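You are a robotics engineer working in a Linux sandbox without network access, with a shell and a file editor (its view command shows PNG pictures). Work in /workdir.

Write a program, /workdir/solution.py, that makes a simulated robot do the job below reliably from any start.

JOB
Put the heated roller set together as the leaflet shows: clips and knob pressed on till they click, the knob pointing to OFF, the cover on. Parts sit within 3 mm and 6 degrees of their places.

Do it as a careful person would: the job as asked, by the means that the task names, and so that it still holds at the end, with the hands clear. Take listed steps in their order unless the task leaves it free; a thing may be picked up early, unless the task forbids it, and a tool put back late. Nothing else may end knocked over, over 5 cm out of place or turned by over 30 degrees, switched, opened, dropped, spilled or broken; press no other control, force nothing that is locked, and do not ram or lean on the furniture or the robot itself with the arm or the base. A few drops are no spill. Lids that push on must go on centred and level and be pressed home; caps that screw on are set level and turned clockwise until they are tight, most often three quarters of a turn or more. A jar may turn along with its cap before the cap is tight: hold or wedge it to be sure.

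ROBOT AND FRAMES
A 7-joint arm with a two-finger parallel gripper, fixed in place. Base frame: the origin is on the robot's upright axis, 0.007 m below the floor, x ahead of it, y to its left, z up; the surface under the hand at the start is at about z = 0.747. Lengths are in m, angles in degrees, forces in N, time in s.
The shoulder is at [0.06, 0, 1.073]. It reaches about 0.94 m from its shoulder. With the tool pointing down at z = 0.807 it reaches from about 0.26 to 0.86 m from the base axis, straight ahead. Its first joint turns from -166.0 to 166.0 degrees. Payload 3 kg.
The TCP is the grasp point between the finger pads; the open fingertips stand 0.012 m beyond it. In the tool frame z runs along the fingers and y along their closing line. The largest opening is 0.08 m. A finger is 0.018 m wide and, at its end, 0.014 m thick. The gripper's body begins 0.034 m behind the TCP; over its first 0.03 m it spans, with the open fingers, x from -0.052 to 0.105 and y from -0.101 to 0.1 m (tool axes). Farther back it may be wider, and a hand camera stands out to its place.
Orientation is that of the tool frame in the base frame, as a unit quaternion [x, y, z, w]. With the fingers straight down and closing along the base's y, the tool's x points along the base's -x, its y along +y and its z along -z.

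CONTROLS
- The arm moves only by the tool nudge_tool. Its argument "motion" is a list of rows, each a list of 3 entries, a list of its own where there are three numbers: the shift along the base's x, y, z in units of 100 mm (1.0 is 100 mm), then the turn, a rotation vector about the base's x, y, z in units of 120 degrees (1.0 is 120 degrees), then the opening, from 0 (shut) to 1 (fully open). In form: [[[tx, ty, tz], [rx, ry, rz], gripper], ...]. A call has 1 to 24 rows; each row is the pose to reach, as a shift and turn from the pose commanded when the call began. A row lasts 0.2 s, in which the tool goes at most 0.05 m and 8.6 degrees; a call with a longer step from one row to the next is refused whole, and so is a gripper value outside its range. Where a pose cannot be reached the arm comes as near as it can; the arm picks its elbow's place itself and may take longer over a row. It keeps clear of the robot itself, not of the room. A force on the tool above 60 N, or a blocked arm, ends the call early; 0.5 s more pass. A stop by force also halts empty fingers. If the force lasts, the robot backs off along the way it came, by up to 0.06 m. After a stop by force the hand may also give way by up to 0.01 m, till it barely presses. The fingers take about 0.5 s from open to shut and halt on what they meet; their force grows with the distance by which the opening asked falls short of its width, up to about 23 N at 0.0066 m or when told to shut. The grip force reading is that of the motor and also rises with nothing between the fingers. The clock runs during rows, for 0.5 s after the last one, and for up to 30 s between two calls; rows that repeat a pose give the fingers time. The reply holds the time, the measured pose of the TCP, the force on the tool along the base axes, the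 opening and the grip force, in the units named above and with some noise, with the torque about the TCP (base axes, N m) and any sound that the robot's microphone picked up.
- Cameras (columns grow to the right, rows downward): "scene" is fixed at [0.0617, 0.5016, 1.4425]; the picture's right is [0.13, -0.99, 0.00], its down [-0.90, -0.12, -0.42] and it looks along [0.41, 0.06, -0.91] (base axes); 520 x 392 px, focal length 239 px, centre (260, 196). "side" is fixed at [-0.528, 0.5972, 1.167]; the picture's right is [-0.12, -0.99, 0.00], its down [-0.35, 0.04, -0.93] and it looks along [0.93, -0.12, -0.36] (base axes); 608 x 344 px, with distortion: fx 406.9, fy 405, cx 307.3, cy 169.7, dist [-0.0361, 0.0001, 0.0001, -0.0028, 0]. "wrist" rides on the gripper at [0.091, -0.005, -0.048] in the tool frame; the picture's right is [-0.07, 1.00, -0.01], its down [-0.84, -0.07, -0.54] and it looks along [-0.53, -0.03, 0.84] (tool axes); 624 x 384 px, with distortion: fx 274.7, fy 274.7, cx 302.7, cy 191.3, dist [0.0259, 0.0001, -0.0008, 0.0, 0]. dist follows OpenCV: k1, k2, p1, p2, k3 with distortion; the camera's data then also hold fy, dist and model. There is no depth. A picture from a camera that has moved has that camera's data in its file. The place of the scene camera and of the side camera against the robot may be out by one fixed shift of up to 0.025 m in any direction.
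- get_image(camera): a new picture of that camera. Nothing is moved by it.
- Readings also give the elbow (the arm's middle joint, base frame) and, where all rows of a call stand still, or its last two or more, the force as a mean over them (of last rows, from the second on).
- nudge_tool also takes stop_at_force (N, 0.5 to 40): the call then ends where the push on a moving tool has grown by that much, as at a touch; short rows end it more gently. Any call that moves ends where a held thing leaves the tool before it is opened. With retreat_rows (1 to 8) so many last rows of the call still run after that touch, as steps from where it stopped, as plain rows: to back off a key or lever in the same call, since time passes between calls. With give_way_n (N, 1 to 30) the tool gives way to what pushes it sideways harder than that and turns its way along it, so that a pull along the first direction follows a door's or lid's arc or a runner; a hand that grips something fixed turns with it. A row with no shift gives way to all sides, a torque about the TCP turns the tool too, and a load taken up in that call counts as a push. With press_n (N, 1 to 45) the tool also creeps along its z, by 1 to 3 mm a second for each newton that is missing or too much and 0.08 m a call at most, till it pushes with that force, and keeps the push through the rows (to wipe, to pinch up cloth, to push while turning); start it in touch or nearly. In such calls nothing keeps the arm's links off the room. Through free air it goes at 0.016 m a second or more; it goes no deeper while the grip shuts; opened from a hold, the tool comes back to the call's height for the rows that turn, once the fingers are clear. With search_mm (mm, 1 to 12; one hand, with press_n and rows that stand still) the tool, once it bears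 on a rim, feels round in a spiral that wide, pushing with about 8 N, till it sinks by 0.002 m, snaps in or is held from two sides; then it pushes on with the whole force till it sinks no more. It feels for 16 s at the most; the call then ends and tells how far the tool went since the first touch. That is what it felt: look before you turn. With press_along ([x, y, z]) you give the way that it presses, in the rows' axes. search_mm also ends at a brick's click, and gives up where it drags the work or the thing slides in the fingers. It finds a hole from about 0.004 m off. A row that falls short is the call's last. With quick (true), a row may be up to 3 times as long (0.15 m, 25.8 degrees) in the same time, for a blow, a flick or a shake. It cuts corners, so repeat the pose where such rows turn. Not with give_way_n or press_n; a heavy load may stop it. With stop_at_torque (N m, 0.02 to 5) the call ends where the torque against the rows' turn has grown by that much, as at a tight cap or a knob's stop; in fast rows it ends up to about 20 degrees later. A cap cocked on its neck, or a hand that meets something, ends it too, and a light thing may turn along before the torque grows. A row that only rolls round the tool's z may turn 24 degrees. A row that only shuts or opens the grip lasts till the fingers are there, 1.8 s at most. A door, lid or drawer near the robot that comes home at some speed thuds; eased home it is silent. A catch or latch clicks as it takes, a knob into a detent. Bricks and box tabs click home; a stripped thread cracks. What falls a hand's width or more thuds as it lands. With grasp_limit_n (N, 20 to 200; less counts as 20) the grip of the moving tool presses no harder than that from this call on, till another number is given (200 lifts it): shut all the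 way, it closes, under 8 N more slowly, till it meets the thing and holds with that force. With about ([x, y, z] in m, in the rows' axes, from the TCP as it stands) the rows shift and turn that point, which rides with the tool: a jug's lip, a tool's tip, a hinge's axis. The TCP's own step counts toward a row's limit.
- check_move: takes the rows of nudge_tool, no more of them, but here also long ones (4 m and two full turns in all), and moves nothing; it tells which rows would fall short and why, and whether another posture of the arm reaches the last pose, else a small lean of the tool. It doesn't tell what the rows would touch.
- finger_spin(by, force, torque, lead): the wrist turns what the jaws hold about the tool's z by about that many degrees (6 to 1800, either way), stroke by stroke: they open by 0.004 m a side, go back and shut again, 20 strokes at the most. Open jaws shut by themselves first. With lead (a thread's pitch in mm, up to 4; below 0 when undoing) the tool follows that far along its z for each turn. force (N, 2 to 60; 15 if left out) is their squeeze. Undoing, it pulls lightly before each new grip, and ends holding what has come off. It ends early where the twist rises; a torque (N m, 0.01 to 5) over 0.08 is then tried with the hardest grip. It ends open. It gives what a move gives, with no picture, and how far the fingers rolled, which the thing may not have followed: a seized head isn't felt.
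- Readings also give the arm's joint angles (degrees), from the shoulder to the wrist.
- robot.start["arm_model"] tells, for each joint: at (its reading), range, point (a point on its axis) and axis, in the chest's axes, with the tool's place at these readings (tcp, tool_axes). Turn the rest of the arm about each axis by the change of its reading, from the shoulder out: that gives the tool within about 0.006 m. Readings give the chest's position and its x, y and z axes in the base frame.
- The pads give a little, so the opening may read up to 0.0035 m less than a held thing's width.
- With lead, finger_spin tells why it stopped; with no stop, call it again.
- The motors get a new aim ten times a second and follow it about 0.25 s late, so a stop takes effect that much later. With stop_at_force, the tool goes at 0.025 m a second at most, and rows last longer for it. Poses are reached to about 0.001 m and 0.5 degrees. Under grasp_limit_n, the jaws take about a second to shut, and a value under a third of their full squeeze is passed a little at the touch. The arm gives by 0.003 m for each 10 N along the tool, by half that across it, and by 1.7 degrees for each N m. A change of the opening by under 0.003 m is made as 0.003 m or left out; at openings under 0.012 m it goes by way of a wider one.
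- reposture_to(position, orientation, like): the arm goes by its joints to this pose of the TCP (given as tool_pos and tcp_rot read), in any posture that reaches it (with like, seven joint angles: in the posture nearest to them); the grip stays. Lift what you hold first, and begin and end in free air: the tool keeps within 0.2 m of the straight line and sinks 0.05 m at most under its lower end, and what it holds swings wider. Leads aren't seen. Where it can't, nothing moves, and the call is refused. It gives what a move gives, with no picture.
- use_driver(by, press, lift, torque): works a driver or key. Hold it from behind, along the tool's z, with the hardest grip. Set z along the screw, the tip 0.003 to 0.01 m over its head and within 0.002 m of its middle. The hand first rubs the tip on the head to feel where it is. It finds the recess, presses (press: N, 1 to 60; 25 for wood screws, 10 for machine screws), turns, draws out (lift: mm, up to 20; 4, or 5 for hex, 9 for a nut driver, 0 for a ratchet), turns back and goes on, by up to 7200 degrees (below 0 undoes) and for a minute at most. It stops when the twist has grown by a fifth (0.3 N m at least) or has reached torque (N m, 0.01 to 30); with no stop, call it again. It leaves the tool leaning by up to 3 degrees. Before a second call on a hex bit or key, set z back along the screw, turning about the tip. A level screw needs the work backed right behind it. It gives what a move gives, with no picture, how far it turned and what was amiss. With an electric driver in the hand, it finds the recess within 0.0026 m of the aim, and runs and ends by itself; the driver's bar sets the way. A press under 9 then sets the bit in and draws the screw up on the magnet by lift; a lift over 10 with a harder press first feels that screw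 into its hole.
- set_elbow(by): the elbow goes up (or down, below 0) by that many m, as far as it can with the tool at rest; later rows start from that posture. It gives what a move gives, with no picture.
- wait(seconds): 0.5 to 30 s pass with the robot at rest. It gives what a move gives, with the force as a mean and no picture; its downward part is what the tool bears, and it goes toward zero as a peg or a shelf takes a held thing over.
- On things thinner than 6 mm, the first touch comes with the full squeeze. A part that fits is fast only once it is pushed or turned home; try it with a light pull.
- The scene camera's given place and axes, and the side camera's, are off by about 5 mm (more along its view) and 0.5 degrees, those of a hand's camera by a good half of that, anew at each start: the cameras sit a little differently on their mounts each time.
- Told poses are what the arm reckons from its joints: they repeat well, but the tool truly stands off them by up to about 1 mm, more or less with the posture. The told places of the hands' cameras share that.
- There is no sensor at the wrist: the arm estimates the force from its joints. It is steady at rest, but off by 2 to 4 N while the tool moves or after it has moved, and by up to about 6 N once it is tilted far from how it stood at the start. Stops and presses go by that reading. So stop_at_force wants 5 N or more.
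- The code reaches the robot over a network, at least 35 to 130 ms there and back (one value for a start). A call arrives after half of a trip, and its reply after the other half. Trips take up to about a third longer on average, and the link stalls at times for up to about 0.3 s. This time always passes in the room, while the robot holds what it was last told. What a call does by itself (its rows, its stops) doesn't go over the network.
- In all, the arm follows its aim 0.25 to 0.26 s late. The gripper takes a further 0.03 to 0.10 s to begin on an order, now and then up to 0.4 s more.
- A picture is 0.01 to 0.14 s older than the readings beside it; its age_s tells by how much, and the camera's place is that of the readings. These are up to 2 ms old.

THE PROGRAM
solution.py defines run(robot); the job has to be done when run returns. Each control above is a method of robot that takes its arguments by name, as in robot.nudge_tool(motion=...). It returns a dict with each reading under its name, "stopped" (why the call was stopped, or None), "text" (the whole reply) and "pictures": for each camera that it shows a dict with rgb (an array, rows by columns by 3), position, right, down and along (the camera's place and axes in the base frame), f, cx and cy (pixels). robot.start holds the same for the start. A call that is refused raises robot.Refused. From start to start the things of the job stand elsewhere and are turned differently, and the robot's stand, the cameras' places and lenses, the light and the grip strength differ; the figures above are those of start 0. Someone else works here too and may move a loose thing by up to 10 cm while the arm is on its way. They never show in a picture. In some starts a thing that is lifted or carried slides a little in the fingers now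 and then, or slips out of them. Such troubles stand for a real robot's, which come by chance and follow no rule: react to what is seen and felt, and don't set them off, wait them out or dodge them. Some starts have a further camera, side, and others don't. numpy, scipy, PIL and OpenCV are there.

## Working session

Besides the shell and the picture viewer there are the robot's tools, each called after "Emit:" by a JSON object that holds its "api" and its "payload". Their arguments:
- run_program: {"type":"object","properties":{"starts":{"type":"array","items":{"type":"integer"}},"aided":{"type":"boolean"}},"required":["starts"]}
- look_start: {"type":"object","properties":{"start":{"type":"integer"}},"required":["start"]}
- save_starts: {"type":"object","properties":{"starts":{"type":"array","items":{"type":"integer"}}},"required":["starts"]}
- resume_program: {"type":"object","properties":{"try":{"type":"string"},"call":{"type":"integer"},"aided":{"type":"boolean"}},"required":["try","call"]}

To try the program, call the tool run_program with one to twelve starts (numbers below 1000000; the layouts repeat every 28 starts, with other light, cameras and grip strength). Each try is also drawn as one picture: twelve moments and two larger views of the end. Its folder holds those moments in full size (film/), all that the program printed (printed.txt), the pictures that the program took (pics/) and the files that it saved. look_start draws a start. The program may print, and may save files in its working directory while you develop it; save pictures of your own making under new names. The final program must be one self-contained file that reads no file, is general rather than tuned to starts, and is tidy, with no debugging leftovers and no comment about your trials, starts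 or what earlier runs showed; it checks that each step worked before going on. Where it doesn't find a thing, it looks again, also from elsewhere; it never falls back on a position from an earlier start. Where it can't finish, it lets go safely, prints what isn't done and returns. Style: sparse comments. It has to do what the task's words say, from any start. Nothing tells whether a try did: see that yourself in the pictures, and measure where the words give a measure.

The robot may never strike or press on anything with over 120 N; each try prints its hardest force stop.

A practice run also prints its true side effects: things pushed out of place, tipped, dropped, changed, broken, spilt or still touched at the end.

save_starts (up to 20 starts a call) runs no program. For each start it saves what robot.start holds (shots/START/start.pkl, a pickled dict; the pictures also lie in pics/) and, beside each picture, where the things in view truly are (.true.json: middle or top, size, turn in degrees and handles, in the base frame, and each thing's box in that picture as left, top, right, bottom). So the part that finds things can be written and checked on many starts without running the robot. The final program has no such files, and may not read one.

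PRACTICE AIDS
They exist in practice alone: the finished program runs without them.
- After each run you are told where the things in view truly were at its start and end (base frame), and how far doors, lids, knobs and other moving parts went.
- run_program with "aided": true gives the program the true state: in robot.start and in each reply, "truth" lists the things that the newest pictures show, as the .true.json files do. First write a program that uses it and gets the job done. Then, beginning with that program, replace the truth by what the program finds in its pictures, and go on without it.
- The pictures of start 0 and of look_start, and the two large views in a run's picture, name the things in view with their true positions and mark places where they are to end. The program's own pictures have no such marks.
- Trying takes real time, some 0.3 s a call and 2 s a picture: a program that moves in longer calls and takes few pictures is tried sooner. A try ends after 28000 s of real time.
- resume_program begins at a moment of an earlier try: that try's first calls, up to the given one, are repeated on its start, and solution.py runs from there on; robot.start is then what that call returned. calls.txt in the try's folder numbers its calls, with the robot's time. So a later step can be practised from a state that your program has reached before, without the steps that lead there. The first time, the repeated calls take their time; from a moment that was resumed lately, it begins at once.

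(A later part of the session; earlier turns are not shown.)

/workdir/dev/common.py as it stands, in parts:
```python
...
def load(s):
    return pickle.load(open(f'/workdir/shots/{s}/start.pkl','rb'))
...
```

Emit:
{"api": "run_program", "payload": {"starts": [2000,2001,2010,2011,2012,2014,2017,2019,2021,2022,2023,2027]}}

```text
start 2000: the program ran to its end; ended at 659 s after 435 calls; force stops 0; side effects: none; picture: runs/024_start2000/film.png
truly, at the start (base frame, m): plum roller base middle [0.516, 0.589, 0.773], turned -154.0 degrees; pink set roller middle [0.639, 0.345, 0.765], turned 123.0 degrees; blue set roller middle [0.304, 0.814, 0.765], turned -153.0 degrees; pink set roller middle [0.287, 0.475, 0.765], turned 170.0 degrees; pink set roller middle [0.312, 0.577, 0.765], turned -71.0 degrees; yellow set roller middle [0.293, 0.707, 0.765], turned 151.0 degrees; blue set roller middle [0.14, 0.583, 0.765], turned -7.0 degrees; yellow set roller middle [0.407, 0.757, 0.765], turned -59.0 degrees; blue set roller middle [0.215, 0.567, 0.765], turned 19.0 degrees; yellow set roller middle [0.339, 0.691, 0.765], turned 175.0 degrees; clear roller cover middle [0.891, 0.194, 0.783], turned 130.0 degrees; teal claw clip middle [0.71, 0.101, 0.744], turned -133.0 degrees; teal claw clip middle [0.576, 0.324, 0.744], turned -111.0 degrees; teal claw clip middle [0.569, 0.214, 0.744], turned 141.0 degrees; teal claw clip middle [0.646, 0.107, 0.744], turned -170.0 degrees; cream heat knob middle [0.708, 0.166, 0.742], turned -8.0 degrees
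truly, at the end (base frame, m): plum roller base middle [0.491, 0.556, 0.773], turned -152.0 degrees; pink set roller middle [0.491, 0.496, 0.801], turned 151.0 degrees; blue set roller middle [0.541, 0.523, 0.801], turned -155.0 degrees; pink set roller middle [0.44, 0.469, 0.801], turned 152.0 degrees; pink set roller middle [0.592, 0.55, 0.801], turned -103.0 degrees; yellow set roller middle [0.408, 0.514, 0.801], turned 134.0 degrees; blue set roller middle [0.449, 0.536, 0.801], turned -24.0 degrees; yellow set roller middle [0.572, 0.602, 0.801], turned -150.0 degrees; blue set roller middle [0.531, 0.58, 0.801], turned 47.0 degrees; yellow set roller middle [0.49, 0.558, 0.801], turned 110.0 degrees; clear roller cover middle [0.503, 0.534, 0.813], turned -152.0 degrees; teal claw clip middle [0.428, 0.598, 0.781], turned -152.0 degrees; teal claw clip middle [0.543, 0.66, 0.781], turned -152.0 degrees; teal claw clip middle [0.504, 0.64, 0.781], turned -152.0 degrees; teal claw clip middle [0.466, 0.619, 0.781], turned -151.0 degrees; cream heat knob middle [0.376, 0.569, 0.774], turned -153.0 degrees
Setback with the knob: the part is not where it was.
The roller set is put together.

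start 2001: the program ran to its end; ended at 664 s after 434 calls; force stops 0; side effects: none; picture: runs/024_start2001/film.png
truly, at the start (base frame, m): plum roller base middle [0.544, 0.295, 0.788], turned 138.0 degrees; pink set roller middle [0.5, 0.501, 0.78], turned -23.0 degrees; blue set roller middle [0.226, 0.663, 0.78], turned -79.0 degrees; pink set roller middle [0.429, 0.646, 0.78], turned 167.0 degrees; pink set roller middle [0.269, 0.397, 0.78], turned -172.0 degrees; yellow set roller middle [0.229, 0.556, 0.78], turned -15.0 degrees; blue set roller middle [0.396, 0.548, 0.78], turned -117.0 degrees; yellow set roller middle [0.458, 0.436, 0.78], turned -45.0 degrees; blue set roller middle [0.29, 0.566, 0.78], turned -176.0 degrees; yellow set roller middle [0.54, 0.554, 0.78], turned -62.0 degrees; clear roller cover middle [0.796, 0.053, 0.799], turned -40.0 degrees; teal claw clip middle [0.58, 0.096, 0.76], turned -140.0 degrees; teal claw clip middle [0.595, -0.052, 0.76], turned 74.0 degrees; teal claw clip middle [0.642, -0.144, 0.76], turned -43.0 degrees; teal claw clip middle [0.464, 0.176, 0.76], turned -82.0 degrees; cream heat knob middle [0.357, 0.279, 0.758], turned -179.0 degrees
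truly, at the end (base frame, m): plum roller base middle [0.544, 0.295, 0.788], turned 138.0 degrees; pink set roller middle [0.572, 0.199, 0.816], turned -50.0 degrees; blue set roller middle [0.53, 0.237, 0.816], turned -165.0 degrees; pink set roller middle [0.446, 0.313, 0.816], turned -174.0 degrees; pink set roller middle [0.488, 0.274, 0.816], turned 161.0 degrees; yellow set roller middle [0.477, 0.358, 0.816], turned -12.0 degrees; blue set roller middle [0.58, 0.266, 0.816], turned -145.0 degrees; yellow set roller middle [0.614, 0.236, 0.816], turned -102.0 degrees; blue set roller middle [0.511, 0.328, 0.816], turned 172.0 degrees; yellow set roller middle [0.546, 0.297, 0.816], turned -148.0 degrees; clear roller cover middle [0.528, 0.277, 0.828], turned -42.0 degrees; teal claw clip middle [0.626, 0.311, 0.796], turned -42.0 degrees; teal claw clip middle [0.594, 0.339, 0.796], turned -40.0 degrees; teal claw clip middle [0.562, 0.368, 0.796], turned -42.0 degrees; teal claw clip middle [0.658, 0.282, 0.796], turned -41.0 degrees; cream heat knob middle [0.518, 0.405, 0.789], turned 137.0 degrees
Setback with the clip: the part is not where it was.
The roller set is put together.

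start 2010: the program ran to its end; ended at 640 s after 441 calls; force stops 0; side effects: none; picture: runs/024_start2010/film.png
truly, at the start (base frame, m): plum roller base middle [0.555, 0.396, 0.771], turned 79.0 degrees; pink set roller middle [0.019, 0.634, 0.764], turned 48.0 degrees; blue set roller middle [0.198, 0.653, 0.764], turned 10.0 degrees; pink set roller middle [0.454, 0.616, 0.764], turned -119.0 degrees; pink set roller middle [0.196, 0.844, 0.764], turned 53.0 degrees; yellow set roller middle [0.238, 0.726, 0.764], turned 78.0 degrees; blue set roller middle [0.209, 0.518, 0.764], turned 74.0 degrees; yellow set roller middle [0.27, 0.359, 0.764], turned 27.0 degrees; blue set roller middle [0.107, 0.541, 0.764], turned 137.0 degrees; yellow set roller middle [0.449, 0.197, 0.764], turned 106.0 degrees; clear roller cover middle [0.811, 0.199, 0.781], turned -100.0 degrees; teal claw clip middle [0.323, 0.307, 0.744], turned 19.0 degrees; teal claw clip middle [0.367, 0.204, 0.744], turned -113.0 degrees; teal claw clip middle [0.616, 0.09, 0.744], turned -146.0 degrees; teal claw clip middle [0.706, 0.015, 0.744], turned 65.0 degrees; cream heat knob middle [0.52, 0.129, 0.742], turned -54.0 degrees
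truly, at the end (base frame, m): plum roller base middle [0.555, 0.396, 0.771], turned 79.0 degrees; pink set roller middle [0.49, 0.326, 0.798], turned -9.0 degrees; blue set roller middle [0.548, 0.352, 0.798], turned -46.0 degrees; pink set roller middle [0.522, 0.485, 0.798], turned -131.0 degrees; pink set roller middle [0.511, 0.432, 0.798], turned 26.0 degrees; yellow set roller middle [0.539, 0.31, 0.798], turned 111.0 degrees; blue set roller middle [0.566, 0.438, 0.798], turned 123.0 degrees; yellow set roller middle [0.557, 0.395, 0.798], turned 61.0 degrees; blue set roller middle [0.501, 0.379, 0.798], turned 140.0 degrees; yellow set roller middle [0.574, 0.481, 0.798], turned 95.0 degrees; clear roller cover middle [0.531, 0.401, 0.809], turned -101.0 degrees; teal claw clip middle [0.608, 0.336, 0.779], turned -102.0 degrees; teal claw clip middle [0.624, 0.416, 0.779], turned 79.0 degrees; teal claw clip middle [0.616, 0.376, 0.779], turned 79.0 degrees; teal claw clip middle [0.6, 0.296, 0.779], turned 79.0 degrees; cream heat knob middle [0.633, 0.471, 0.772], turned 80.0 degrees
Setback with the clip: the part is not where it was.
The roller set is put together.

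start 2011: the program ran to its end; ended at 666 s after 457 calls; force stops 0; side effects: none; picture: runs/024_start2011/film.png
truly, at the start (base frame, m): plum roller base middle [0.775, 0.153, 0.767], turned -70.0 degrees; pink set roller middle [0.591, 0.183, 0.759], turned 52.0 degrees; blue set roller middle [0.631, 0.426, 0.759], turned -90.0 degrees; pink set roller middle [0.566, 0.291, 0.759], turned 42.0 degrees; pink set roller middle [0.667, 0.337, 0.759], turned 20.0 degrees; yellow set roller middle [0.71, 0.588, 0.759], turned 72.0 degrees; blue set roller middle [0.775, 0.375, 0.759], turned -155.0 degrees; yellow set roller middle [0.578, 0.49, 0.759], turned -137.0 degrees; blue set roller middle [0.542, 0.11, 0.759], turned -48.0 degrees; yellow set roller middle [0.452, 0.394, 0.759], turned 43.0 degrees; clear roller cover middle [0.875, -0.156, 0.777], turned 93.0 degrees; teal claw clip middle [0.519, 0.157, 0.74], turned -90.0 degrees; teal claw clip middle [0.77, -0.227, 0.74], turned -113.0 degrees; teal claw clip middle [0.636, -0.325, 0.74], turned 32.0 degrees; teal claw clip middle [0.59, -0.265, 0.74], turned -92.0 degrees; cream heat knob middle [0.701, -0.081, 0.738], turned 5.0 degrees
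truly, at the end (base frame, m): plum roller base middle [0.775, 0.153, 0.767], turned -70.0 degrees; pink set roller middle [0.85, 0.093, 0.794], turned 27.0 degrees; blue set roller middle [0.759, 0.194, 0.794], turned -100.0 degrees; pink set roller middle [0.796, 0.247, 0.794], turned 31.0 degrees; pink set roller middle [0.832, 0.145, 0.794], turned 40.0 degrees; yellow set roller middle [0.744, 0.235, 0.794], turned 17.0 degrees; blue set roller middle [0.814, 0.195, 0.794], turned -105.0 degrees; yellow set roller middle [0.803, 0.07, 0.794], turned -132.0 degrees; blue set roller middle [0.789, 0.111, 0.794], turned -58.0 degrees; yellow set roller middle [0.773, 0.152, 0.794], turned -57.0 degrees; clear roller cover middle [0.799, 0.16, 0.805], turned 110.0 degrees; teal claw clip middle [0.727, 0.1, 0.774], turned 110.0 degrees; teal claw clip middle [0.713, 0.139, 0.774], turned -70.0 degrees; teal claw clip middle [0.686, 0.216, 0.774], turned -70.0 degrees; teal claw clip middle [0.699, 0.177, 0.774], turned -70.0 degrees; cream heat knob middle [0.747, 0.048, 0.767], turned -71.0 degrees
Setback with the clip: the part is not where it was.
Setback with the clip: the part could not be gripped.
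Setback with the clip: the part is not where it was.
The roller set is put together.

start 2012: the program ran to its end; ended at 1040 s after 636 calls; force stops 0; side effects: none; picture: runs/024_start2012/film.png
truly, at the start (base frame, m): plum roller base middle [0.605, 0.467, 0.783], turned -145.0 degrees; pink set roller middle [0.412, 0.644, 0.775], turned 61.0 degrees; blue set roller middle [0.482, 0.328, 0.775], turned -115.0 degrees; pink set roller middle [0.191, 0.629, 0.775], turned -32.0 degrees; pink set roller middle [0.6, 0.676, 0.775], turned -43.0 degrees; yellow set roller middle [0.271, 0.569, 0.775], turned 99.0 degrees; blue set roller middle [0.485, 0.616, 0.775], turned -172.0 degrees; yellow set roller middle [0.308, 0.697, 0.775], turned 144.0 degrees; blue set roller middle [0.463, 0.555, 0.775], turned 20.0 degrees; yellow set roller middle [0.283, 0.773, 0.775], turned 58.0 degrees; clear roller cover middle [0.881, 0.287, 0.793], turned 140.0 degrees; teal claw clip middle [0.73, 0.263, 0.756], turned -29.0 degrees; teal claw clip middle [0.808, 0.097, 0.756], turned -21.0 degrees; teal claw clip middle [0.764, -0.022, 0.756], turned -88.0 degrees; teal claw clip middle [0.668, 0.18, 0.756], turned 121.0 degrees; cream heat knob middle [0.834, 0.198, 0.754], turned -96.0 degrees
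truly, at the end (base frame, m): plum roller base middle [0.605, 0.467, 0.783], turned -145.0 degrees; pink set roller middle [0.612, 0.41, 0.81], turned 35.0 degrees; blue set roller middle [0.64, 0.494, 0.81], turned -70.0 degrees; pink set roller middle [0.567, 0.38, 0.81], turned -85.0 degrees; pink set roller middle [0.701, 0.473, 0.81], turned -38.0 degrees; yellow set roller middle [0.676, 0.52, 0.81], turned -175.0 degrees; blue set roller middle [0.568, 0.443, 0.81], turned -152.0 degrees; yellow set roller middle [0.604, 0.469, 0.81], turned 119.0 degrees; blue set roller middle [0.656, 0.441, 0.81], turned 10.0 degrees; yellow set roller middle [0.532, 0.419, 0.81], turned -85.0 degrees; clear roller cover middle [0.619, 0.447, 0.821], turned -145.0 degrees; teal claw clip middle [0.642, 0.571, 0.79], turned -145.0 degrees; teal claw clip middle [0.575, 0.524, 0.79], turned 34.0 degrees; teal claw clip middle [0.541, 0.5, 0.79], turned -145.0 degrees; teal claw clip middle [0.608, 0.547, 0.79], turned -145.0 degrees; cream heat knob middle [0.496, 0.466, 0.784], turned -146.0 degrees
Setback with the blue roller: a part slipped out of the fingers.
Setback with the blue roller: the part is not where it was.
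Setback with the yellow roller: a part slipped out of the fingers.
Setback with the yellow roller: the part is not where it was.
Setback with the yellow roller: a part slipped out of the fingers.
Setback with the yellow roller: the part is not where it was.
Setback with the clip: a part slipped out of the fingers.
The roller set is put together.

start 2014: the program ran to its end; ended at 701 s after 447 calls; force stops 0; side effects: none; picture: runs/024_start2014/film.png
truly, at the start (base frame, m): plum roller base middle [0.483, 0.354, 0.767], turned -46.0 degrees; pink set roller middle [0.319, 0.318, 0.76], turned 46.0 degrees; blue set roller middle [0.197, 0.514, 0.76], turned -108.0 degrees; pink set roller middle [0.08, 0.552, 0.76], turned -149.0 degrees; pink set roller middle [0.254, 0.457, 0.76], turned -71.0 degrees; yellow set roller middle [0.349, 0.212, 0.76], turned -125.0 degrees; blue set roller middle [0.236, 0.275, 0.76], turned -142.0 degrees; yellow set roller middle [0.309, 0.561, 0.76], turned 65.0 degrees; blue set roller middle [0.373, 0.752, 0.76], turned -112.0 degrees; yellow set roller middle [0.295, 0.265, 0.76], turned 168.0 degrees; clear roller cover middle [0.756, 0.034, 0.777], turned -106.0 degrees; teal claw clip middle [0.442, 0.158, 0.74], turned -25.0 degrees; teal claw clip middle [0.469, 0.002, 0.74], turned -92.0 degrees; teal claw clip middle [0.641, 0.185, 0.74], turned 111.0 degrees; teal claw clip middle [0.376, 0.256, 0.74], turned 113.0 degrees; cream heat knob middle [0.485, 0.106, 0.738], turned -58.0 degrees
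truly, at the end (base frame, m): plum roller base middle [0.483, 0.354, 0.767], turned -46.0 degrees; pink set roller middle [0.575, 0.33, 0.794], turned 15.0 degrees; blue set roller middle [0.512, 0.32, 0.794], turned -151.0 degrees; pink set roller middle [0.463, 0.447, 0.794], turned 180.0 degrees; pink set roller middle [0.538, 0.369, 0.794], turned -73.0 degrees; yellow set roller middle [0.542, 0.29, 0.794], turned -96.0 degrees; blue set roller middle [0.5, 0.409, 0.794], turned -99.0 degrees; yellow set roller middle [0.481, 0.352, 0.794], turned -42.0 degrees; blue set roller middle [0.45, 0.384, 0.794], turned -127.0 degrees; yellow set roller middle [0.42, 0.415, 0.794], turned -88.0 degrees; clear roller cover middle [0.5, 0.371, 0.805], turned -46.0 degrees; teal claw clip middle [0.375, 0.374, 0.775], turned -46.0 degrees; teal claw clip middle [0.403, 0.345, 0.775], turned 134.0 degrees; teal claw clip middle [0.432, 0.315, 0.775], turned 134.0 degrees; teal claw clip middle [0.46, 0.285, 0.775], turned 134.0 degrees; cream heat knob middle [0.501, 0.246, 0.768], turned -47.0 degrees
The roller set is put together.

start 2017: the program ran to its end; ended at 380 s after 152 calls; force stops 0; side effects: wr large1 on the floor; picture: runs/024_start2017/film.png
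truly, at the start (base frame, m): plum roller base middle [0.428, 0.421, 0.776], turned -33.0 degrees; pink set roller middle [0.412, 0.759, 0.768], turned 25.0 degrees; blue set roller middle [0.174, 0.425, 0.768], turned -64.0 degrees; pink set roller middle [0.469, 0.571, 0.768], turned -16.0 degrees; pink set roller middle [0.222, 0.727, 0.768], turned 117.0 degrees; yellow set roller middle [0.175, 0.574, 0.768], turned 102.0 degrees; blue set roller middle [0.564, 0.486, 0.768], turned -16.0 degrees; yellow set roller middle [0.314, 0.314, 0.768], turned 152.0 degrees; blue set roller middle [0.219, 0.476, 0.768], turned -164.0 degrees; yellow set roller middle [0.389, 0.636, 0.768], turned 178.0 degrees; clear roller cover middle [0.736, 0.002, 0.786], turned -85.0 degrees; teal claw clip middle [0.438, 0.226, 0.748], turned -148.0 degrees; teal claw clip middle [0.556, 0.063, 0.748], turned -129.0 degrees; teal claw clip middle [0.468, 0.119, 0.748], turned -100.0 degrees; teal claw clip middle [0.602, 0.301, 0.748], turned -152.0 degrees; cream heat knob middle [0.267, 0.302, 0.746], turned -120.0 degrees
truly, at the end (base frame, m): 
Setback with the pink roller: a part slipped out of the fingers.
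Setback with the pink roller: a part slipped out of the fingers.
Stopped because no pink roller was found. Not put on: 1 x pink roller, 3 x blue roller, 3 x yellow roller, 4 x clip, 1 x knob, 1 x cover.

start 2019: the program ran to its end; ended at 664 s after 436 calls; force stops 0; side effects: none; picture: runs/024_start2019/film.png
truly, at the start (base frame, m): plum roller base middle [0.515, 0.482, 0.775], turned -72.0 degrees; pink set roller middle [0.273, 0.518, 0.767], turned -26.0 degrees; blue set roller middle [0.238, 0.654, 0.767], turned 1.0 degrees; pink set roller middle [0.387, 0.685, 0.767], turned -101.0 degrees; pink set roller middle [0.152, 0.543, 0.767], turned 175.0 degrees; yellow set roller middle [0.205, 0.823, 0.767], turned 37.0 degrees; blue set roller middle [0.204, 0.439, 0.767], turned -164.0 degrees; yellow set roller middle [0.296, 0.366, 0.767], turned -40.0 degrees; blue set roller middle [0.281, 0.764, 0.767], turned 73.0 degrees; yellow set roller middle [0.15, 0.781, 0.767], turned -91.0 degrees; clear roller cover middle [0.841, 0.367, 0.786], turned -143.0 degrees; teal claw clip middle [0.638, 0.202, 0.747], turned 123.0 degrees; teal claw clip middle [0.695, 0.118, 0.747], turned -173.0 degrees; teal claw clip middle [0.374, 0.335, 0.747], turned -52.0 degrees; teal claw clip middle [0.537, 0.174, 0.747], turned -23.0 degrees; cream heat knob middle [0.452, 0.261, 0.744], turned -20.0 degrees
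truly, at the end (base frame, m): plum roller base middle [0.515, 0.482, 0.775], turned -72.0 degrees; pink set roller middle [0.575, 0.471, 0.804], turned -54.0 degrees; blue set roller middle [0.499, 0.527, 0.804], turned -41.0 degrees; pink set roller middle [0.54, 0.581, 0.804], turned -114.0 degrees; pink set roller middle [0.592, 0.416, 0.804], turned 133.0 degrees; yellow set roller middle [0.513, 0.482, 0.804], turned 73.0 degrees; blue set roller middle [0.557, 0.527, 0.804], turned 169.0 degrees; yellow set roller middle [0.485, 0.571, 0.804], turned 40.0 degrees; blue set roller middle [0.528, 0.437, 0.804], turned 33.0 degrees; yellow set roller middle [0.541, 0.392, 0.804], turned -132.0 degrees; clear roller cover middle [0.54, 0.49, 0.816], turned -73.0 degrees; teal claw clip middle [0.448, 0.47, 0.783], turned -72.0 degrees; teal claw clip middle [0.461, 0.428, 0.783], turned -73.0 degrees; teal claw clip middle [0.422, 0.553, 0.783], turned 108.0 degrees; teal claw clip middle [0.435, 0.511, 0.783], turned 108.0 degrees; cream heat knob middle [0.481, 0.372, 0.776], turned -73.0 degrees
Setback with the clip: the part is not where it was.
The roller set is put together.

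start 2021: the program ran to its end; ended at 657 s after 433 calls; force stops 0; side effects: none; picture: runs/024_start2021/film.png
truly, at the start (base frame, m): plum roller base middle [0.588, 0.111, 0.775], turned -89.0 degrees; pink set roller middle [0.608, 0.543, 0.767], turned 76.0 degrees; blue set roller middle [0.439, 0.301, 0.767], turned 89.0 degrees; pink set roller middle [0.432, 0.438, 0.767], turned 141.0 degrees; pink set roller middle [0.392, 0.331, 0.767], turned -47.0 degrees; yellow set roller middle [0.669, 0.307, 0.767], turned 86.0 degrees; blue set roller middle [0.425, 0.547, 0.767], turned 51.0 degrees; yellow set roller middle [0.584, 0.395, 0.767], turned -45.0 degrees; blue set roller middle [0.399, 0.157, 0.767], turned 177.0 degrees; yellow set roller middle [0.61, 0.339, 0.767], turned -64.0 degrees; clear roller cover middle [0.672, -0.099, 0.786], turned 9.0 degrees; teal claw clip middle [0.356, 0.195, 0.746], turned 92.0 degrees; teal claw clip middle [0.48, -0.076, 0.746], turned -92.0 degrees; teal claw clip middle [0.635, -0.343, 0.746], turned 132.0 degrees; teal claw clip middle [0.564, -0.335, 0.746], turned 38.0 degrees; cream heat knob middle [0.428, -0.108, 0.744], turned -2.0 degrees
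truly, at the end (base frame, m): plum roller base middle [0.588, 0.111, 0.775], turned -89.0 degrees; pink set roller middle [0.643, 0.025, 0.804], turned 61.0 degrees; blue set roller middle [0.585, 0.157, 0.804], turned 58.0 degrees; pink set roller middle [0.643, 0.083, 0.804], turned 97.0 degrees; pink set roller middle [0.641, 0.197, 0.804], turned -61.0 degrees; yellow set roller middle [0.586, 0.204, 0.804], turned -168.0 degrees; blue set roller middle [0.587, 0.064, 0.804], turned -23.0 degrees; yellow set roller middle [0.587, 0.018, 0.804], turned -59.0 degrees; blue set roller middle [0.642, 0.14, 0.804], turned 178.0 degrees; yellow set roller middle [0.587, 0.111, 0.804], turned -4.0 degrees; clear roller cover middle [0.614, 0.111, 0.815], turned 91.0 degrees; teal claw clip middle [0.52, 0.162, 0.783], turned 91.0 degrees; teal claw clip middle [0.52, 0.205, 0.783], turned 90.0 degrees; teal claw clip middle [0.521, 0.074, 0.783], turned 91.0 degrees; teal claw clip middle [0.521, 0.118, 0.783], turned -91.0 degrees; cream heat knob middle [0.524, 0.015, 0.776], turned -91.0 degrees
Setback with the pink roller: the part could not be gripped.
The roller set is put together.

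start 2022: the program ran to its end; ended at 633 s after 426 calls; force stops 0; side effects: none; picture: runs/024_start2022/film.png
truly, at the start (base frame, m): plum roller base middle [0.544, 0.378, 0.785], turned 150.0 degrees; pink set roller middle [0.127, 0.695, 0.777], turned -29.0 degrees; blue set roller middle [0.113, 0.623, 0.777], turned 27.0 degrees; pink set roller middle [0.251, 0.492, 0.777], turned -9.0 degrees; pink set roller middle [0.184, 0.552, 0.777], turned 3.0 degrees; yellow set roller middle [0.304, 0.575, 0.777], turned 27.0 degrees; blue set roller middle [0.239, 0.626, 0.777], turned 77.0 degrees; yellow set roller middle [0.368, 0.269, 0.777], turned 119.0 degrees; blue set roller middle [0.256, 0.691, 0.777], turned -48.0 degrees; yellow set roller middle [0.3, 0.823, 0.777], turned -94.0 degrees; clear roller cover middle [0.722, 0.105, 0.795], turned 116.0 degrees; teal claw clip middle [0.469, 0.068, 0.758], turned -31.0 degrees; teal claw clip middle [0.482, 0.214, 0.758], turned -77.0 degrees; teal claw clip middle [0.614, -0.065, 0.758], turned 90.0 degrees; teal claw clip middle [0.419, 0.192, 0.758], turned 107.0 degrees; cream heat knob middle [0.346, 0.332, 0.756], turned 67.0 degrees
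truly, at the end (base frame, m): plum roller base middle [0.544, 0.378, 0.785], turned 150.0 degrees; pink set roller middle [0.448, 0.376, 0.812], turned -30.0 degrees; blue set roller middle [0.542, 0.321, 0.812], turned -63.0 degrees; pink set roller middle [0.589, 0.294, 0.812], turned -54.0 degrees; pink set roller middle [0.495, 0.348, 0.812], turned -27.0 degrees; yellow set roller middle [0.545, 0.381, 0.812], turned -64.0 degrees; blue set roller middle [0.583, 0.358, 0.812], turned 46.0 degrees; yellow set roller middle [0.622, 0.335, 0.812], turned 73.0 degrees; blue set roller middle [0.507, 0.402, 0.812], turned -77.0 degrees; yellow set roller middle [0.469, 0.424, 0.812], turned 131.0 degrees; clear roller cover middle [0.532, 0.357, 0.823], turned 149.0 degrees; teal claw clip middle [0.583, 0.43, 0.792], turned -32.0 degrees; teal claw clip middle [0.654, 0.388, 0.792], turned -30.0 degrees; teal claw clip middle [0.547, 0.451, 0.792], turned -31.0 degrees; teal claw clip middle [0.619, 0.409, 0.792], turned 148.0 degrees; cream heat knob middle [0.498, 0.477, 0.786], turned 149.0 degrees
Setback with the clip: the part is not where it was.
Setback with the clip: the part is not where it was.
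The roller set is put together.

start 2023: the program ran to its end; ended at 659 s after 434 calls; force stops 0; side effects: none; picture: runs/024_start2023/film.png
truly, at the start (base frame, m): plum roller base middle [0.57, 0.46, 0.789], turned -58.0 degrees; pink set roller middle [0.341, 0.409, 0.78], turned 51.0 degrees; blue set roller middle [0.438, 0.691, 0.78], turned 123.0 degrees; pink set roller middle [0.262, 0.473, 0.78], turned 52.0 degrees; pink set roller middle [0.403, 0.638, 0.78], turned 123.0 degrees; yellow set roller middle [0.477, 0.638, 0.78], turned -31.0 degrees; blue set roller middle [0.337, 0.32, 0.78], turned 33.0 degrees; yellow set roller middle [0.185, 0.514, 0.78], turned -87.0 degrees; blue set roller middle [0.26, 0.65, 0.78], turned 113.0 degrees; yellow set roller middle [0.393, 0.725, 0.78], turned -163.0 degrees; clear roller cover middle [0.804, 0.244, 0.799], turned 159.0 degrees; teal claw clip middle [0.383, 0.347, 0.76], turned -117.0 degrees; teal claw clip middle [0.401, 0.268, 0.76], turned -42.0 degrees; teal claw clip middle [0.598, 0.123, 0.76], turned -106.0 degrees; teal claw clip middle [0.675, 0.053, 0.76], turned -8.0 degrees; cream heat knob middle [0.505, 0.123, 0.757], turned -114.0 degrees
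truly, at the end (base frame, m): plum roller base middle [0.57, 0.459, 0.789], turned -58.0 degrees; pink set roller middle [0.57, 0.561, 0.817], turned 37.0 degrees; blue set roller middle [0.601, 0.512, 0.817], turned 110.0 degrees; pink set roller middle [0.661, 0.414, 0.817], turned 39.0 degrees; pink set roller middle [0.631, 0.463, 0.817], turned 125.0 degrees; yellow set roller middle [0.519, 0.538, 0.817], turned 62.0 degrees; blue set roller middle [0.544, 0.498, 0.817], turned 18.0 degrees; yellow set roller middle [0.618, 0.378, 0.817], turned -101.0 degrees; blue set roller middle [0.593, 0.418, 0.817], turned 69.0 degrees; yellow set roller middle [0.569, 0.458, 0.817], turned 78.0 degrees; clear roller cover middle [0.593, 0.473, 0.829], turned 122.0 degrees; teal claw clip middle [0.462, 0.505, 0.796], turned 122.0 degrees; teal claw clip middle [0.486, 0.468, 0.796], turned 122.0 degrees; teal claw clip middle [0.509, 0.43, 0.796], turned 122.0 degrees; teal claw clip middle [0.532, 0.393, 0.796], turned -58.0 degrees; cream heat knob middle [0.565, 0.343, 0.789], turned -59.0 degrees
Setback with the clip: the part is not where it was.
The roller set is put together.

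start 2027: the program ran to its end; ended at 663 s after 432 calls; force stops 0; side effects: none; picture: runs/024_start2027/film.png
truly, at the start (base frame, m): plum roller base middle [0.543, 0.375, 0.77], turned -34.0 degrees; pink set roller middle [0.061, 0.526, 0.762], turned 176.0 degrees; blue set roller middle [0.483, 0.728, 0.762], turned 10.0 degrees; pink set roller middle [0.374, 0.54, 0.762], turned 22.0 degrees; pink set roller middle [0.292, 0.37, 0.762], turned 6.0 degrees; yellow set roller middle [0.464, 0.248, 0.762], turned 33.0 degrees; blue set roller middle [0.35, 0.642, 0.762], turned -59.0 degrees; yellow set roller middle [0.385, 0.445, 0.762], turned 50.0 degrees; blue set roller middle [0.305, 0.514, 0.762], turned 87.0 degrees; yellow set roller middle [0.529, 0.564, 0.762], turned -49.0 degrees; clear roller cover middle [0.767, 0.123, 0.781], turned 127.0 degrees; teal claw clip middle [0.427, 0.216, 0.741], turned 97.0 degrees; teal claw clip middle [0.667, -0.043, 0.741], turned 31.0 degrees; teal claw clip middle [0.328, 0.299, 0.741], turned 65.0 degrees; teal claw clip middle [0.623, 0.051, 0.741], turned 171.0 degrees; cream heat knob middle [0.56, 0.086, 0.739], turned 110.0 degrees
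truly, at the end (base frame, m): plum roller base middle [0.543, 0.375, 0.77], turned -34.0 degrees; pink set roller middle [0.501, 0.469, 0.799], turned 143.0 degrees; blue set roller middle [0.502, 0.4, 0.799], turned 20.0 degrees; pink set roller middle [0.597, 0.404, 0.799], turned 48.0 degrees; pink set roller middle [0.645, 0.371, 0.799], turned -13.0 degrees; yellow set roller middle [0.619, 0.321, 0.799], turned 89.0 degrees; blue set roller middle [0.581, 0.347, 0.799], turned -93.0 degrees; yellow set roller middle [0.542, 0.374, 0.799], turned -29.0 degrees; blue set roller middle [0.548, 0.436, 0.799], turned 98.0 degrees; yellow set roller middle [0.463, 0.426, 0.799], turned -83.0 degrees; clear roller cover middle [0.558, 0.396, 0.811], turned 146.0 degrees; teal claw clip middle [0.535, 0.299, 0.778], turned -33.0 degrees; teal claw clip middle [0.426, 0.372, 0.778], turned 146.0 degrees; teal claw clip middle [0.499, 0.323, 0.778], turned 146.0 degrees; teal claw clip middle [0.462, 0.348, 0.778], turned 145.0 degrees; cream heat knob middle [0.586, 0.267, 0.771], turned -32.0 degrees
Setback with the clip: the part is not where it was.
Setback with the knob: the part is not where it was.
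The roller set is put together.
```

View /workdir/runs/024_start2017/film.png

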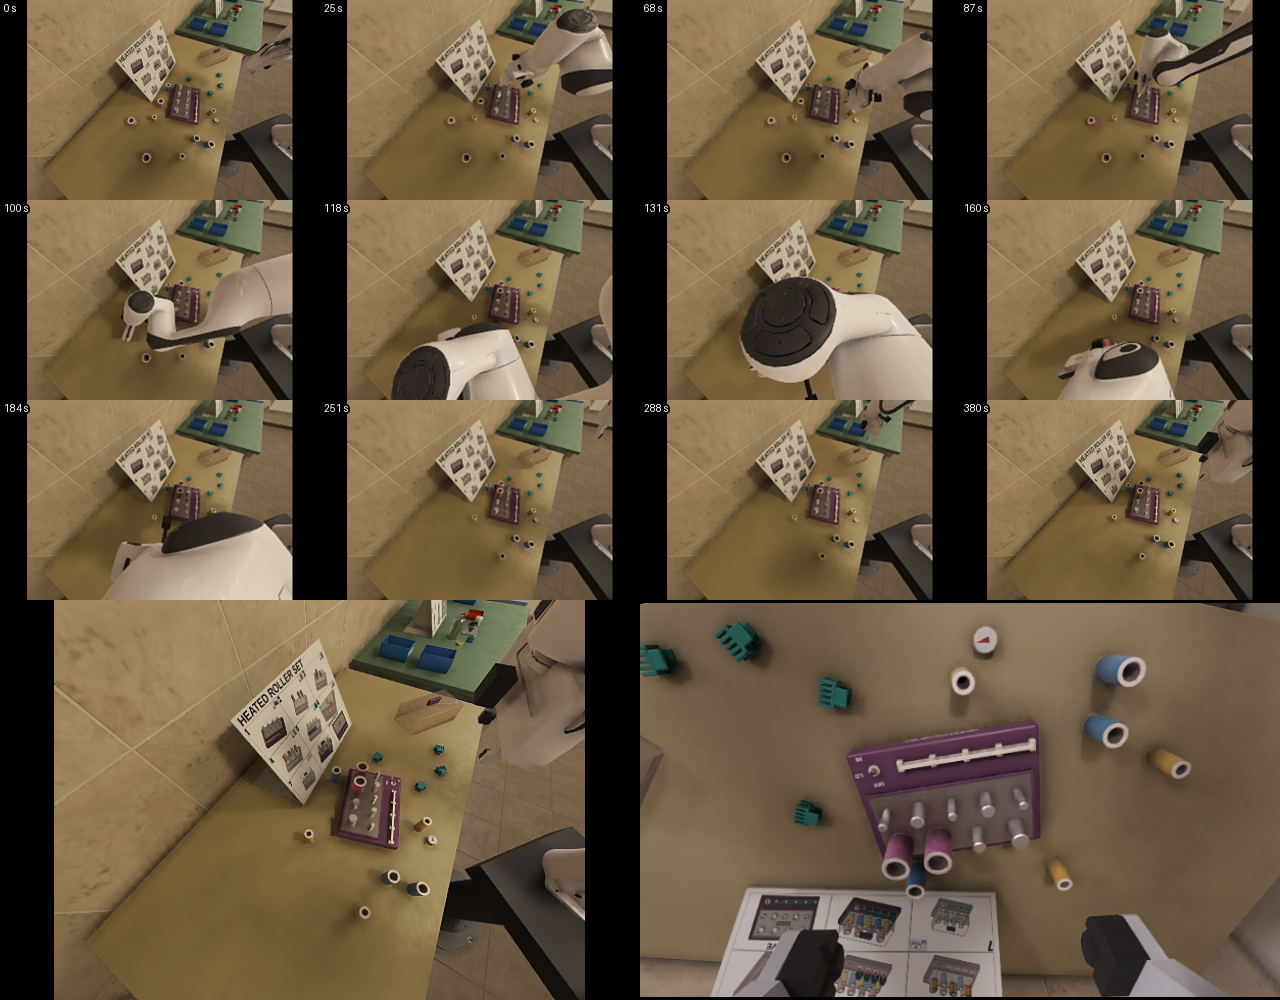

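```bash
cd /workdir && ls runs/024_start2017 runs/024_start2017/pics | head -150 | tr '\n' ' '; echo; cut -c1-220 runs/024_start2017/calls.txt | sed -n 28,110p; cat dev/chk.py; cat dev/show.py
```

```text
runs/024_start2017: calls.txt film film.png pics printed.txt solution.py  runs/024_start2017/pics: 000_scene.json 000_scene.png 000_side.json 000_side.png 000_wrist.json 000_wrist.png 001_wrist.json 001_wrist.png 003_wrist.json 003_wrist.png 005_wrist.json 005_wrist.png 008_wrist.json 008_wrist.png 010_wrist.json 010_wrist.png 012_wrist.json 012_wrist.png 015_wrist.json 015_wrist.png 017_wrist.json 017_wrist.png 019_wrist.json 019_wrist.png 023_wrist.json 023_wrist.png 025_wrist.json 025_wrist.png 028_wrist.json 028_wrist.png 030_wrist.json 030_wrist.png 032_wrist.json 032_wrist.png 036_wrist.json 036_wrist.png 044_wrist.json 044_wrist.png 046_wrist.json 046_wrist.png 053_wrist.json 053_wrist.png 057_wrist.json 057_wrist.png 065_wrist.json 065_wrist.png 067_wrist.json 067_wrist.png 074_wrist.json 074_wrist.png 078_wrist.json 078_wrist.png 086_wrist.json 086_wrist.png 089_wrist.json 089_wrist.png 093_wrist.json 093_wrist.png 095_wrist.json 095_wrist.png 101_wrist.json 101_wrist.png 111_wrist.json 111_wrist.png 113_wrist.json 113_wrist.png 117_wrist.json 117_wrist.png 119_wrist.json 119_wrist.png 123_wrist.json 123_wrist.png 125_wrist.json 125_wrist.png 127_wrist.json 127_wrist.png 129_wrist.json 129_wrist.png 132_wrist.json 132_wrist.png 134_wrist.json 134_wrist.png 136_wrist.json 136_wrist.png 138_wrist.json 138_wrist.png 141_wrist.json 141_wrist.png 143_wrist.json 143_wrist.png 145_wrist.json 145_wrist.png 147_wrist.json 147_wrist.png 149_wrist.json 149_wrist.png 152_wrist.json 152_wrist.png 154_wrist.json 154_wrist.png 156_wrist.json 156_wrist.png 158_wrist.json 158_wrist.png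 160_wrist.json 160_wrist.png 164_wrist.json 164_wrist.png 166_wrist.json 166_wrist.png 169_wrist.json 169_wrist.png 171_wrist.json 171_wrist.png 174_wrist.json 174_wrist.png 176_wrist.json 176_wrist.png 
28 38.3 s get_image
29 68.4 s check_move
30 70.6 s nudge_tool
31 70.6 s get_image
32 72.1 s nudge_tool
33 74.2 s nudge_tool
34 75.9 s nudge_tool
35 77.8 s nudge_tool
36 80.7 s nudge_tool
37 80.8 s get_image
38 82.4 s nudge_tool
39 82.4 s get_image
40 83.6 s nudge_tool
41 86.6 s nudge_tool
42 87.7 s nudge_tool
43 88.9 s nudge_tool
44 90.1 s nudge_tool
45 90.2 s get_image
46 91.5 s check_move
47 95.1 s nudge_tool
48 95.1 s get_image
49 97.1 s nudge_tool
50 99.1 s nudge_tool
51 100.2 s nudge_tool
52 102.2 s nudge_tool
53 105.8 s nudge_tool
54 105.8 s get_image
55 107.5 s nudge_tool
56 107.5 s get_image
57 108.7 s nudge_tool
58 111.6 s nudge_tool
59 112.6 s nudge_tool
60 113.7 s nudge_tool
61 114.7 s nudge_tool
62 114.8 s get_image
63 115.3 s check_move
64 118.0 s nudge_tool
65 118.1 s get_image
66 119.4 s nudge_tool
67 121.5 s nudge_tool
68 123.2 s nudge_tool
69 124.7 s nudge_tool
70 125.4 s nudge_tool
71 126.6 s nudge_tool
72 126.6 s get_image
73 131.3 s nudge_tool
74 131.4 s get_image
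75 137.6 s nudge_tool
76 138.6 s nudge_tool
77 138.6 s get_image
78 143.1 s nudge_tool
79 143.3 s get_image
80 151.4 s check_move
81 156.4 s nudge_tool
82 160.1 s nudge_tool
83 160.2 s get_image
84 161.7 s nudge_tool
85 163.9 s nudge_tool
86 165.5 s nudge_tool
87 165.9 s check_move
88 167.6 s nudge_tool
89 168.9 s nudge_tool
90 169.6 s nudge_tool
91 173.2 s nudge_tool
92 173.3 s get_image
93 177.5 s nudge_tool
94 177.6 s get_image
95 183.6 s nudge_tool
96 184.6 s nudge_tool
97 184.6 s get_image
98 188.7 s nudge_tool
99 188.7 s get_image
100 223.7 s nudge_tool
101 225.4 s nudge_tool
102 225.5 s get_image
103 228.8 s nudge_tool
104 228.8 s get_image
105 232.2 s nudge_tool
106 232.2 s get_image
107 234.9 s nudge_tool
108 235.0 s get_image
109 237.5 s nudge_tool
110 237.5 s get_image
"""chk.py RUN : end errors from aided logs.  chk.py - : from stdin lines 'start base(x y z yaw) then 15 x (x y z yaw)' in mm, order as printed"""
from ds import *
import sys
ORDER='base pink blue pink pink yellow blue yellow blue yellow cover clip clip clip clip knob'.split()
def judge(name,T):
    b=T[0]; R=turn(Z*b[2]); P=[(n,(c-b[1])@R,wrap(y-b[2]),t) for n,c,y,t in T[1:]]
    seats=lambda n:[np.array(p)*MM+Z*(s.high[2]/2-POST_TOP*MM/2) for s,pl in STEPS if n in s.name for p in pl]
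    best=min((sum(min(norm(p-k*q) for q in seats(n))**2 for n,p,_,_ in P),k) for k in np.arange(.9,1.06,.001))[1]
    E={}; used=set()
    for n,p,y,t in P:
        i=np.argmin([norm(p-best*q) for q in seats(n)]); used.add((n,i)); e=(p-best*seats(n)[i])/MM
        E.setdefault(n if n in('clip','knob','cover') else 'roller',[]).append((norm(e[:2]),e[2],abs(y) if n=='knob' else abs(wrap(2*y))/2,t))
    print(name,len(used),'k%.3f'%best,' | '.join('%s xy%.1f z%+.1f%s t%d'%(n,max(a[0] for a in v),max((a[1] for a in v),key=abs),'' if n=='roller' else ' a%d'%max(a[2] for a in v),max(min(a[3],180-a[3]) if n=='roller' else a[3] for a in v)) for n,v in E.items()))
if sys.argv[1]=='-':
    for l in sys.stdin:
        name,*items=l.split(';'); T=[]
        for n,it in zip(ORDER,items): v=list(map(float,it.split()))+[0]; T.append((n,np.array(v[:3])*MM,v[3],0))
        judge(name,T)
else:
    for d in sorted(glob.glob(f'/workdir/runs/{sys.argv[1]}_*')):
        r=Run(os.path.basename(d)); judge(d.split('start')[1],[(next(w for w in ['base','cover']+ORDER if w in t['name']),np.array(t['centre']),t['yaw'],t['tilt']) for t in r.log[-1][2]['truth']])
from ds import *
import sys
r=Run(sys.argv[1]); ims=[]
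for a in sys.argv[2:]:
    n=max(k for k in r.pics() if k<=int(a.rstrip('r'))); v=r.view(n)
    im=np.ascontiguousarray(overlay(v,[] if a[-1]=='r' else v.bodies,zoom=1.1)[::-1,::-1]); cv2.putText(im,str(n),(5,20),0,.7,(255,255,0),2); ims.append(im)
save('a.png',grid(ims,2))
```

```bash
cd /workdir && python -c "
import cv2,json,numpy as np
ims=[]
for n in (78,86,89,93,95,101,111,113):
    im=cv2.imread(f'runs/024_start2017/pics/{n:03d}_wrist.png'); j=json.load(open(f'runs/024_start2017/pics/{n:03d}_wrist.json'))
    print(n,np.round(j['position'],3),np.round(j['along'],2))
    im=np.ascontiguousarray(im[::-1,::-1]); cv2.putText(im,str(n),(5,20),0,.7,(0,255,255),2); ims.append(im)
cv2.imwrite('tmp/a.png',np.vstack([np.hstack(ims[k:k+2]) for k in range(0,8,2)]))
"; ls runs/024_start2017/film
```

```text
78 [0.224 0.647 0.916] [-0.03  0.49 -0.87]
86 [0.192 0.591 1.001] [ 0.04  0.33 -0.94]
89 [0.136 0.666 1.   ] [ 0.32  0.02 -0.95]
93 [0.276 0.636 1.001] [-0.32  0.1  -0.94]
95 [0.242 0.729 1.001] [-0.12 -0.31 -0.94]
101 [0.162 0.733 0.885] [ 0.78 -0.06 -0.63]
111 [0.204 0.588 1.   ] [ 0.04  0.33 -0.94]
113 [0.146 0.664 1.   ] [ 0.33  0.01 -0.94]
00_0s.png
01_25s.png
02_68s.png
03_87s.png
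04_100s.png
05_118s.png
06_131s.png
07_160s.png
08_184s.png
09_251s.png
10_288s.png
11_380s.png
```

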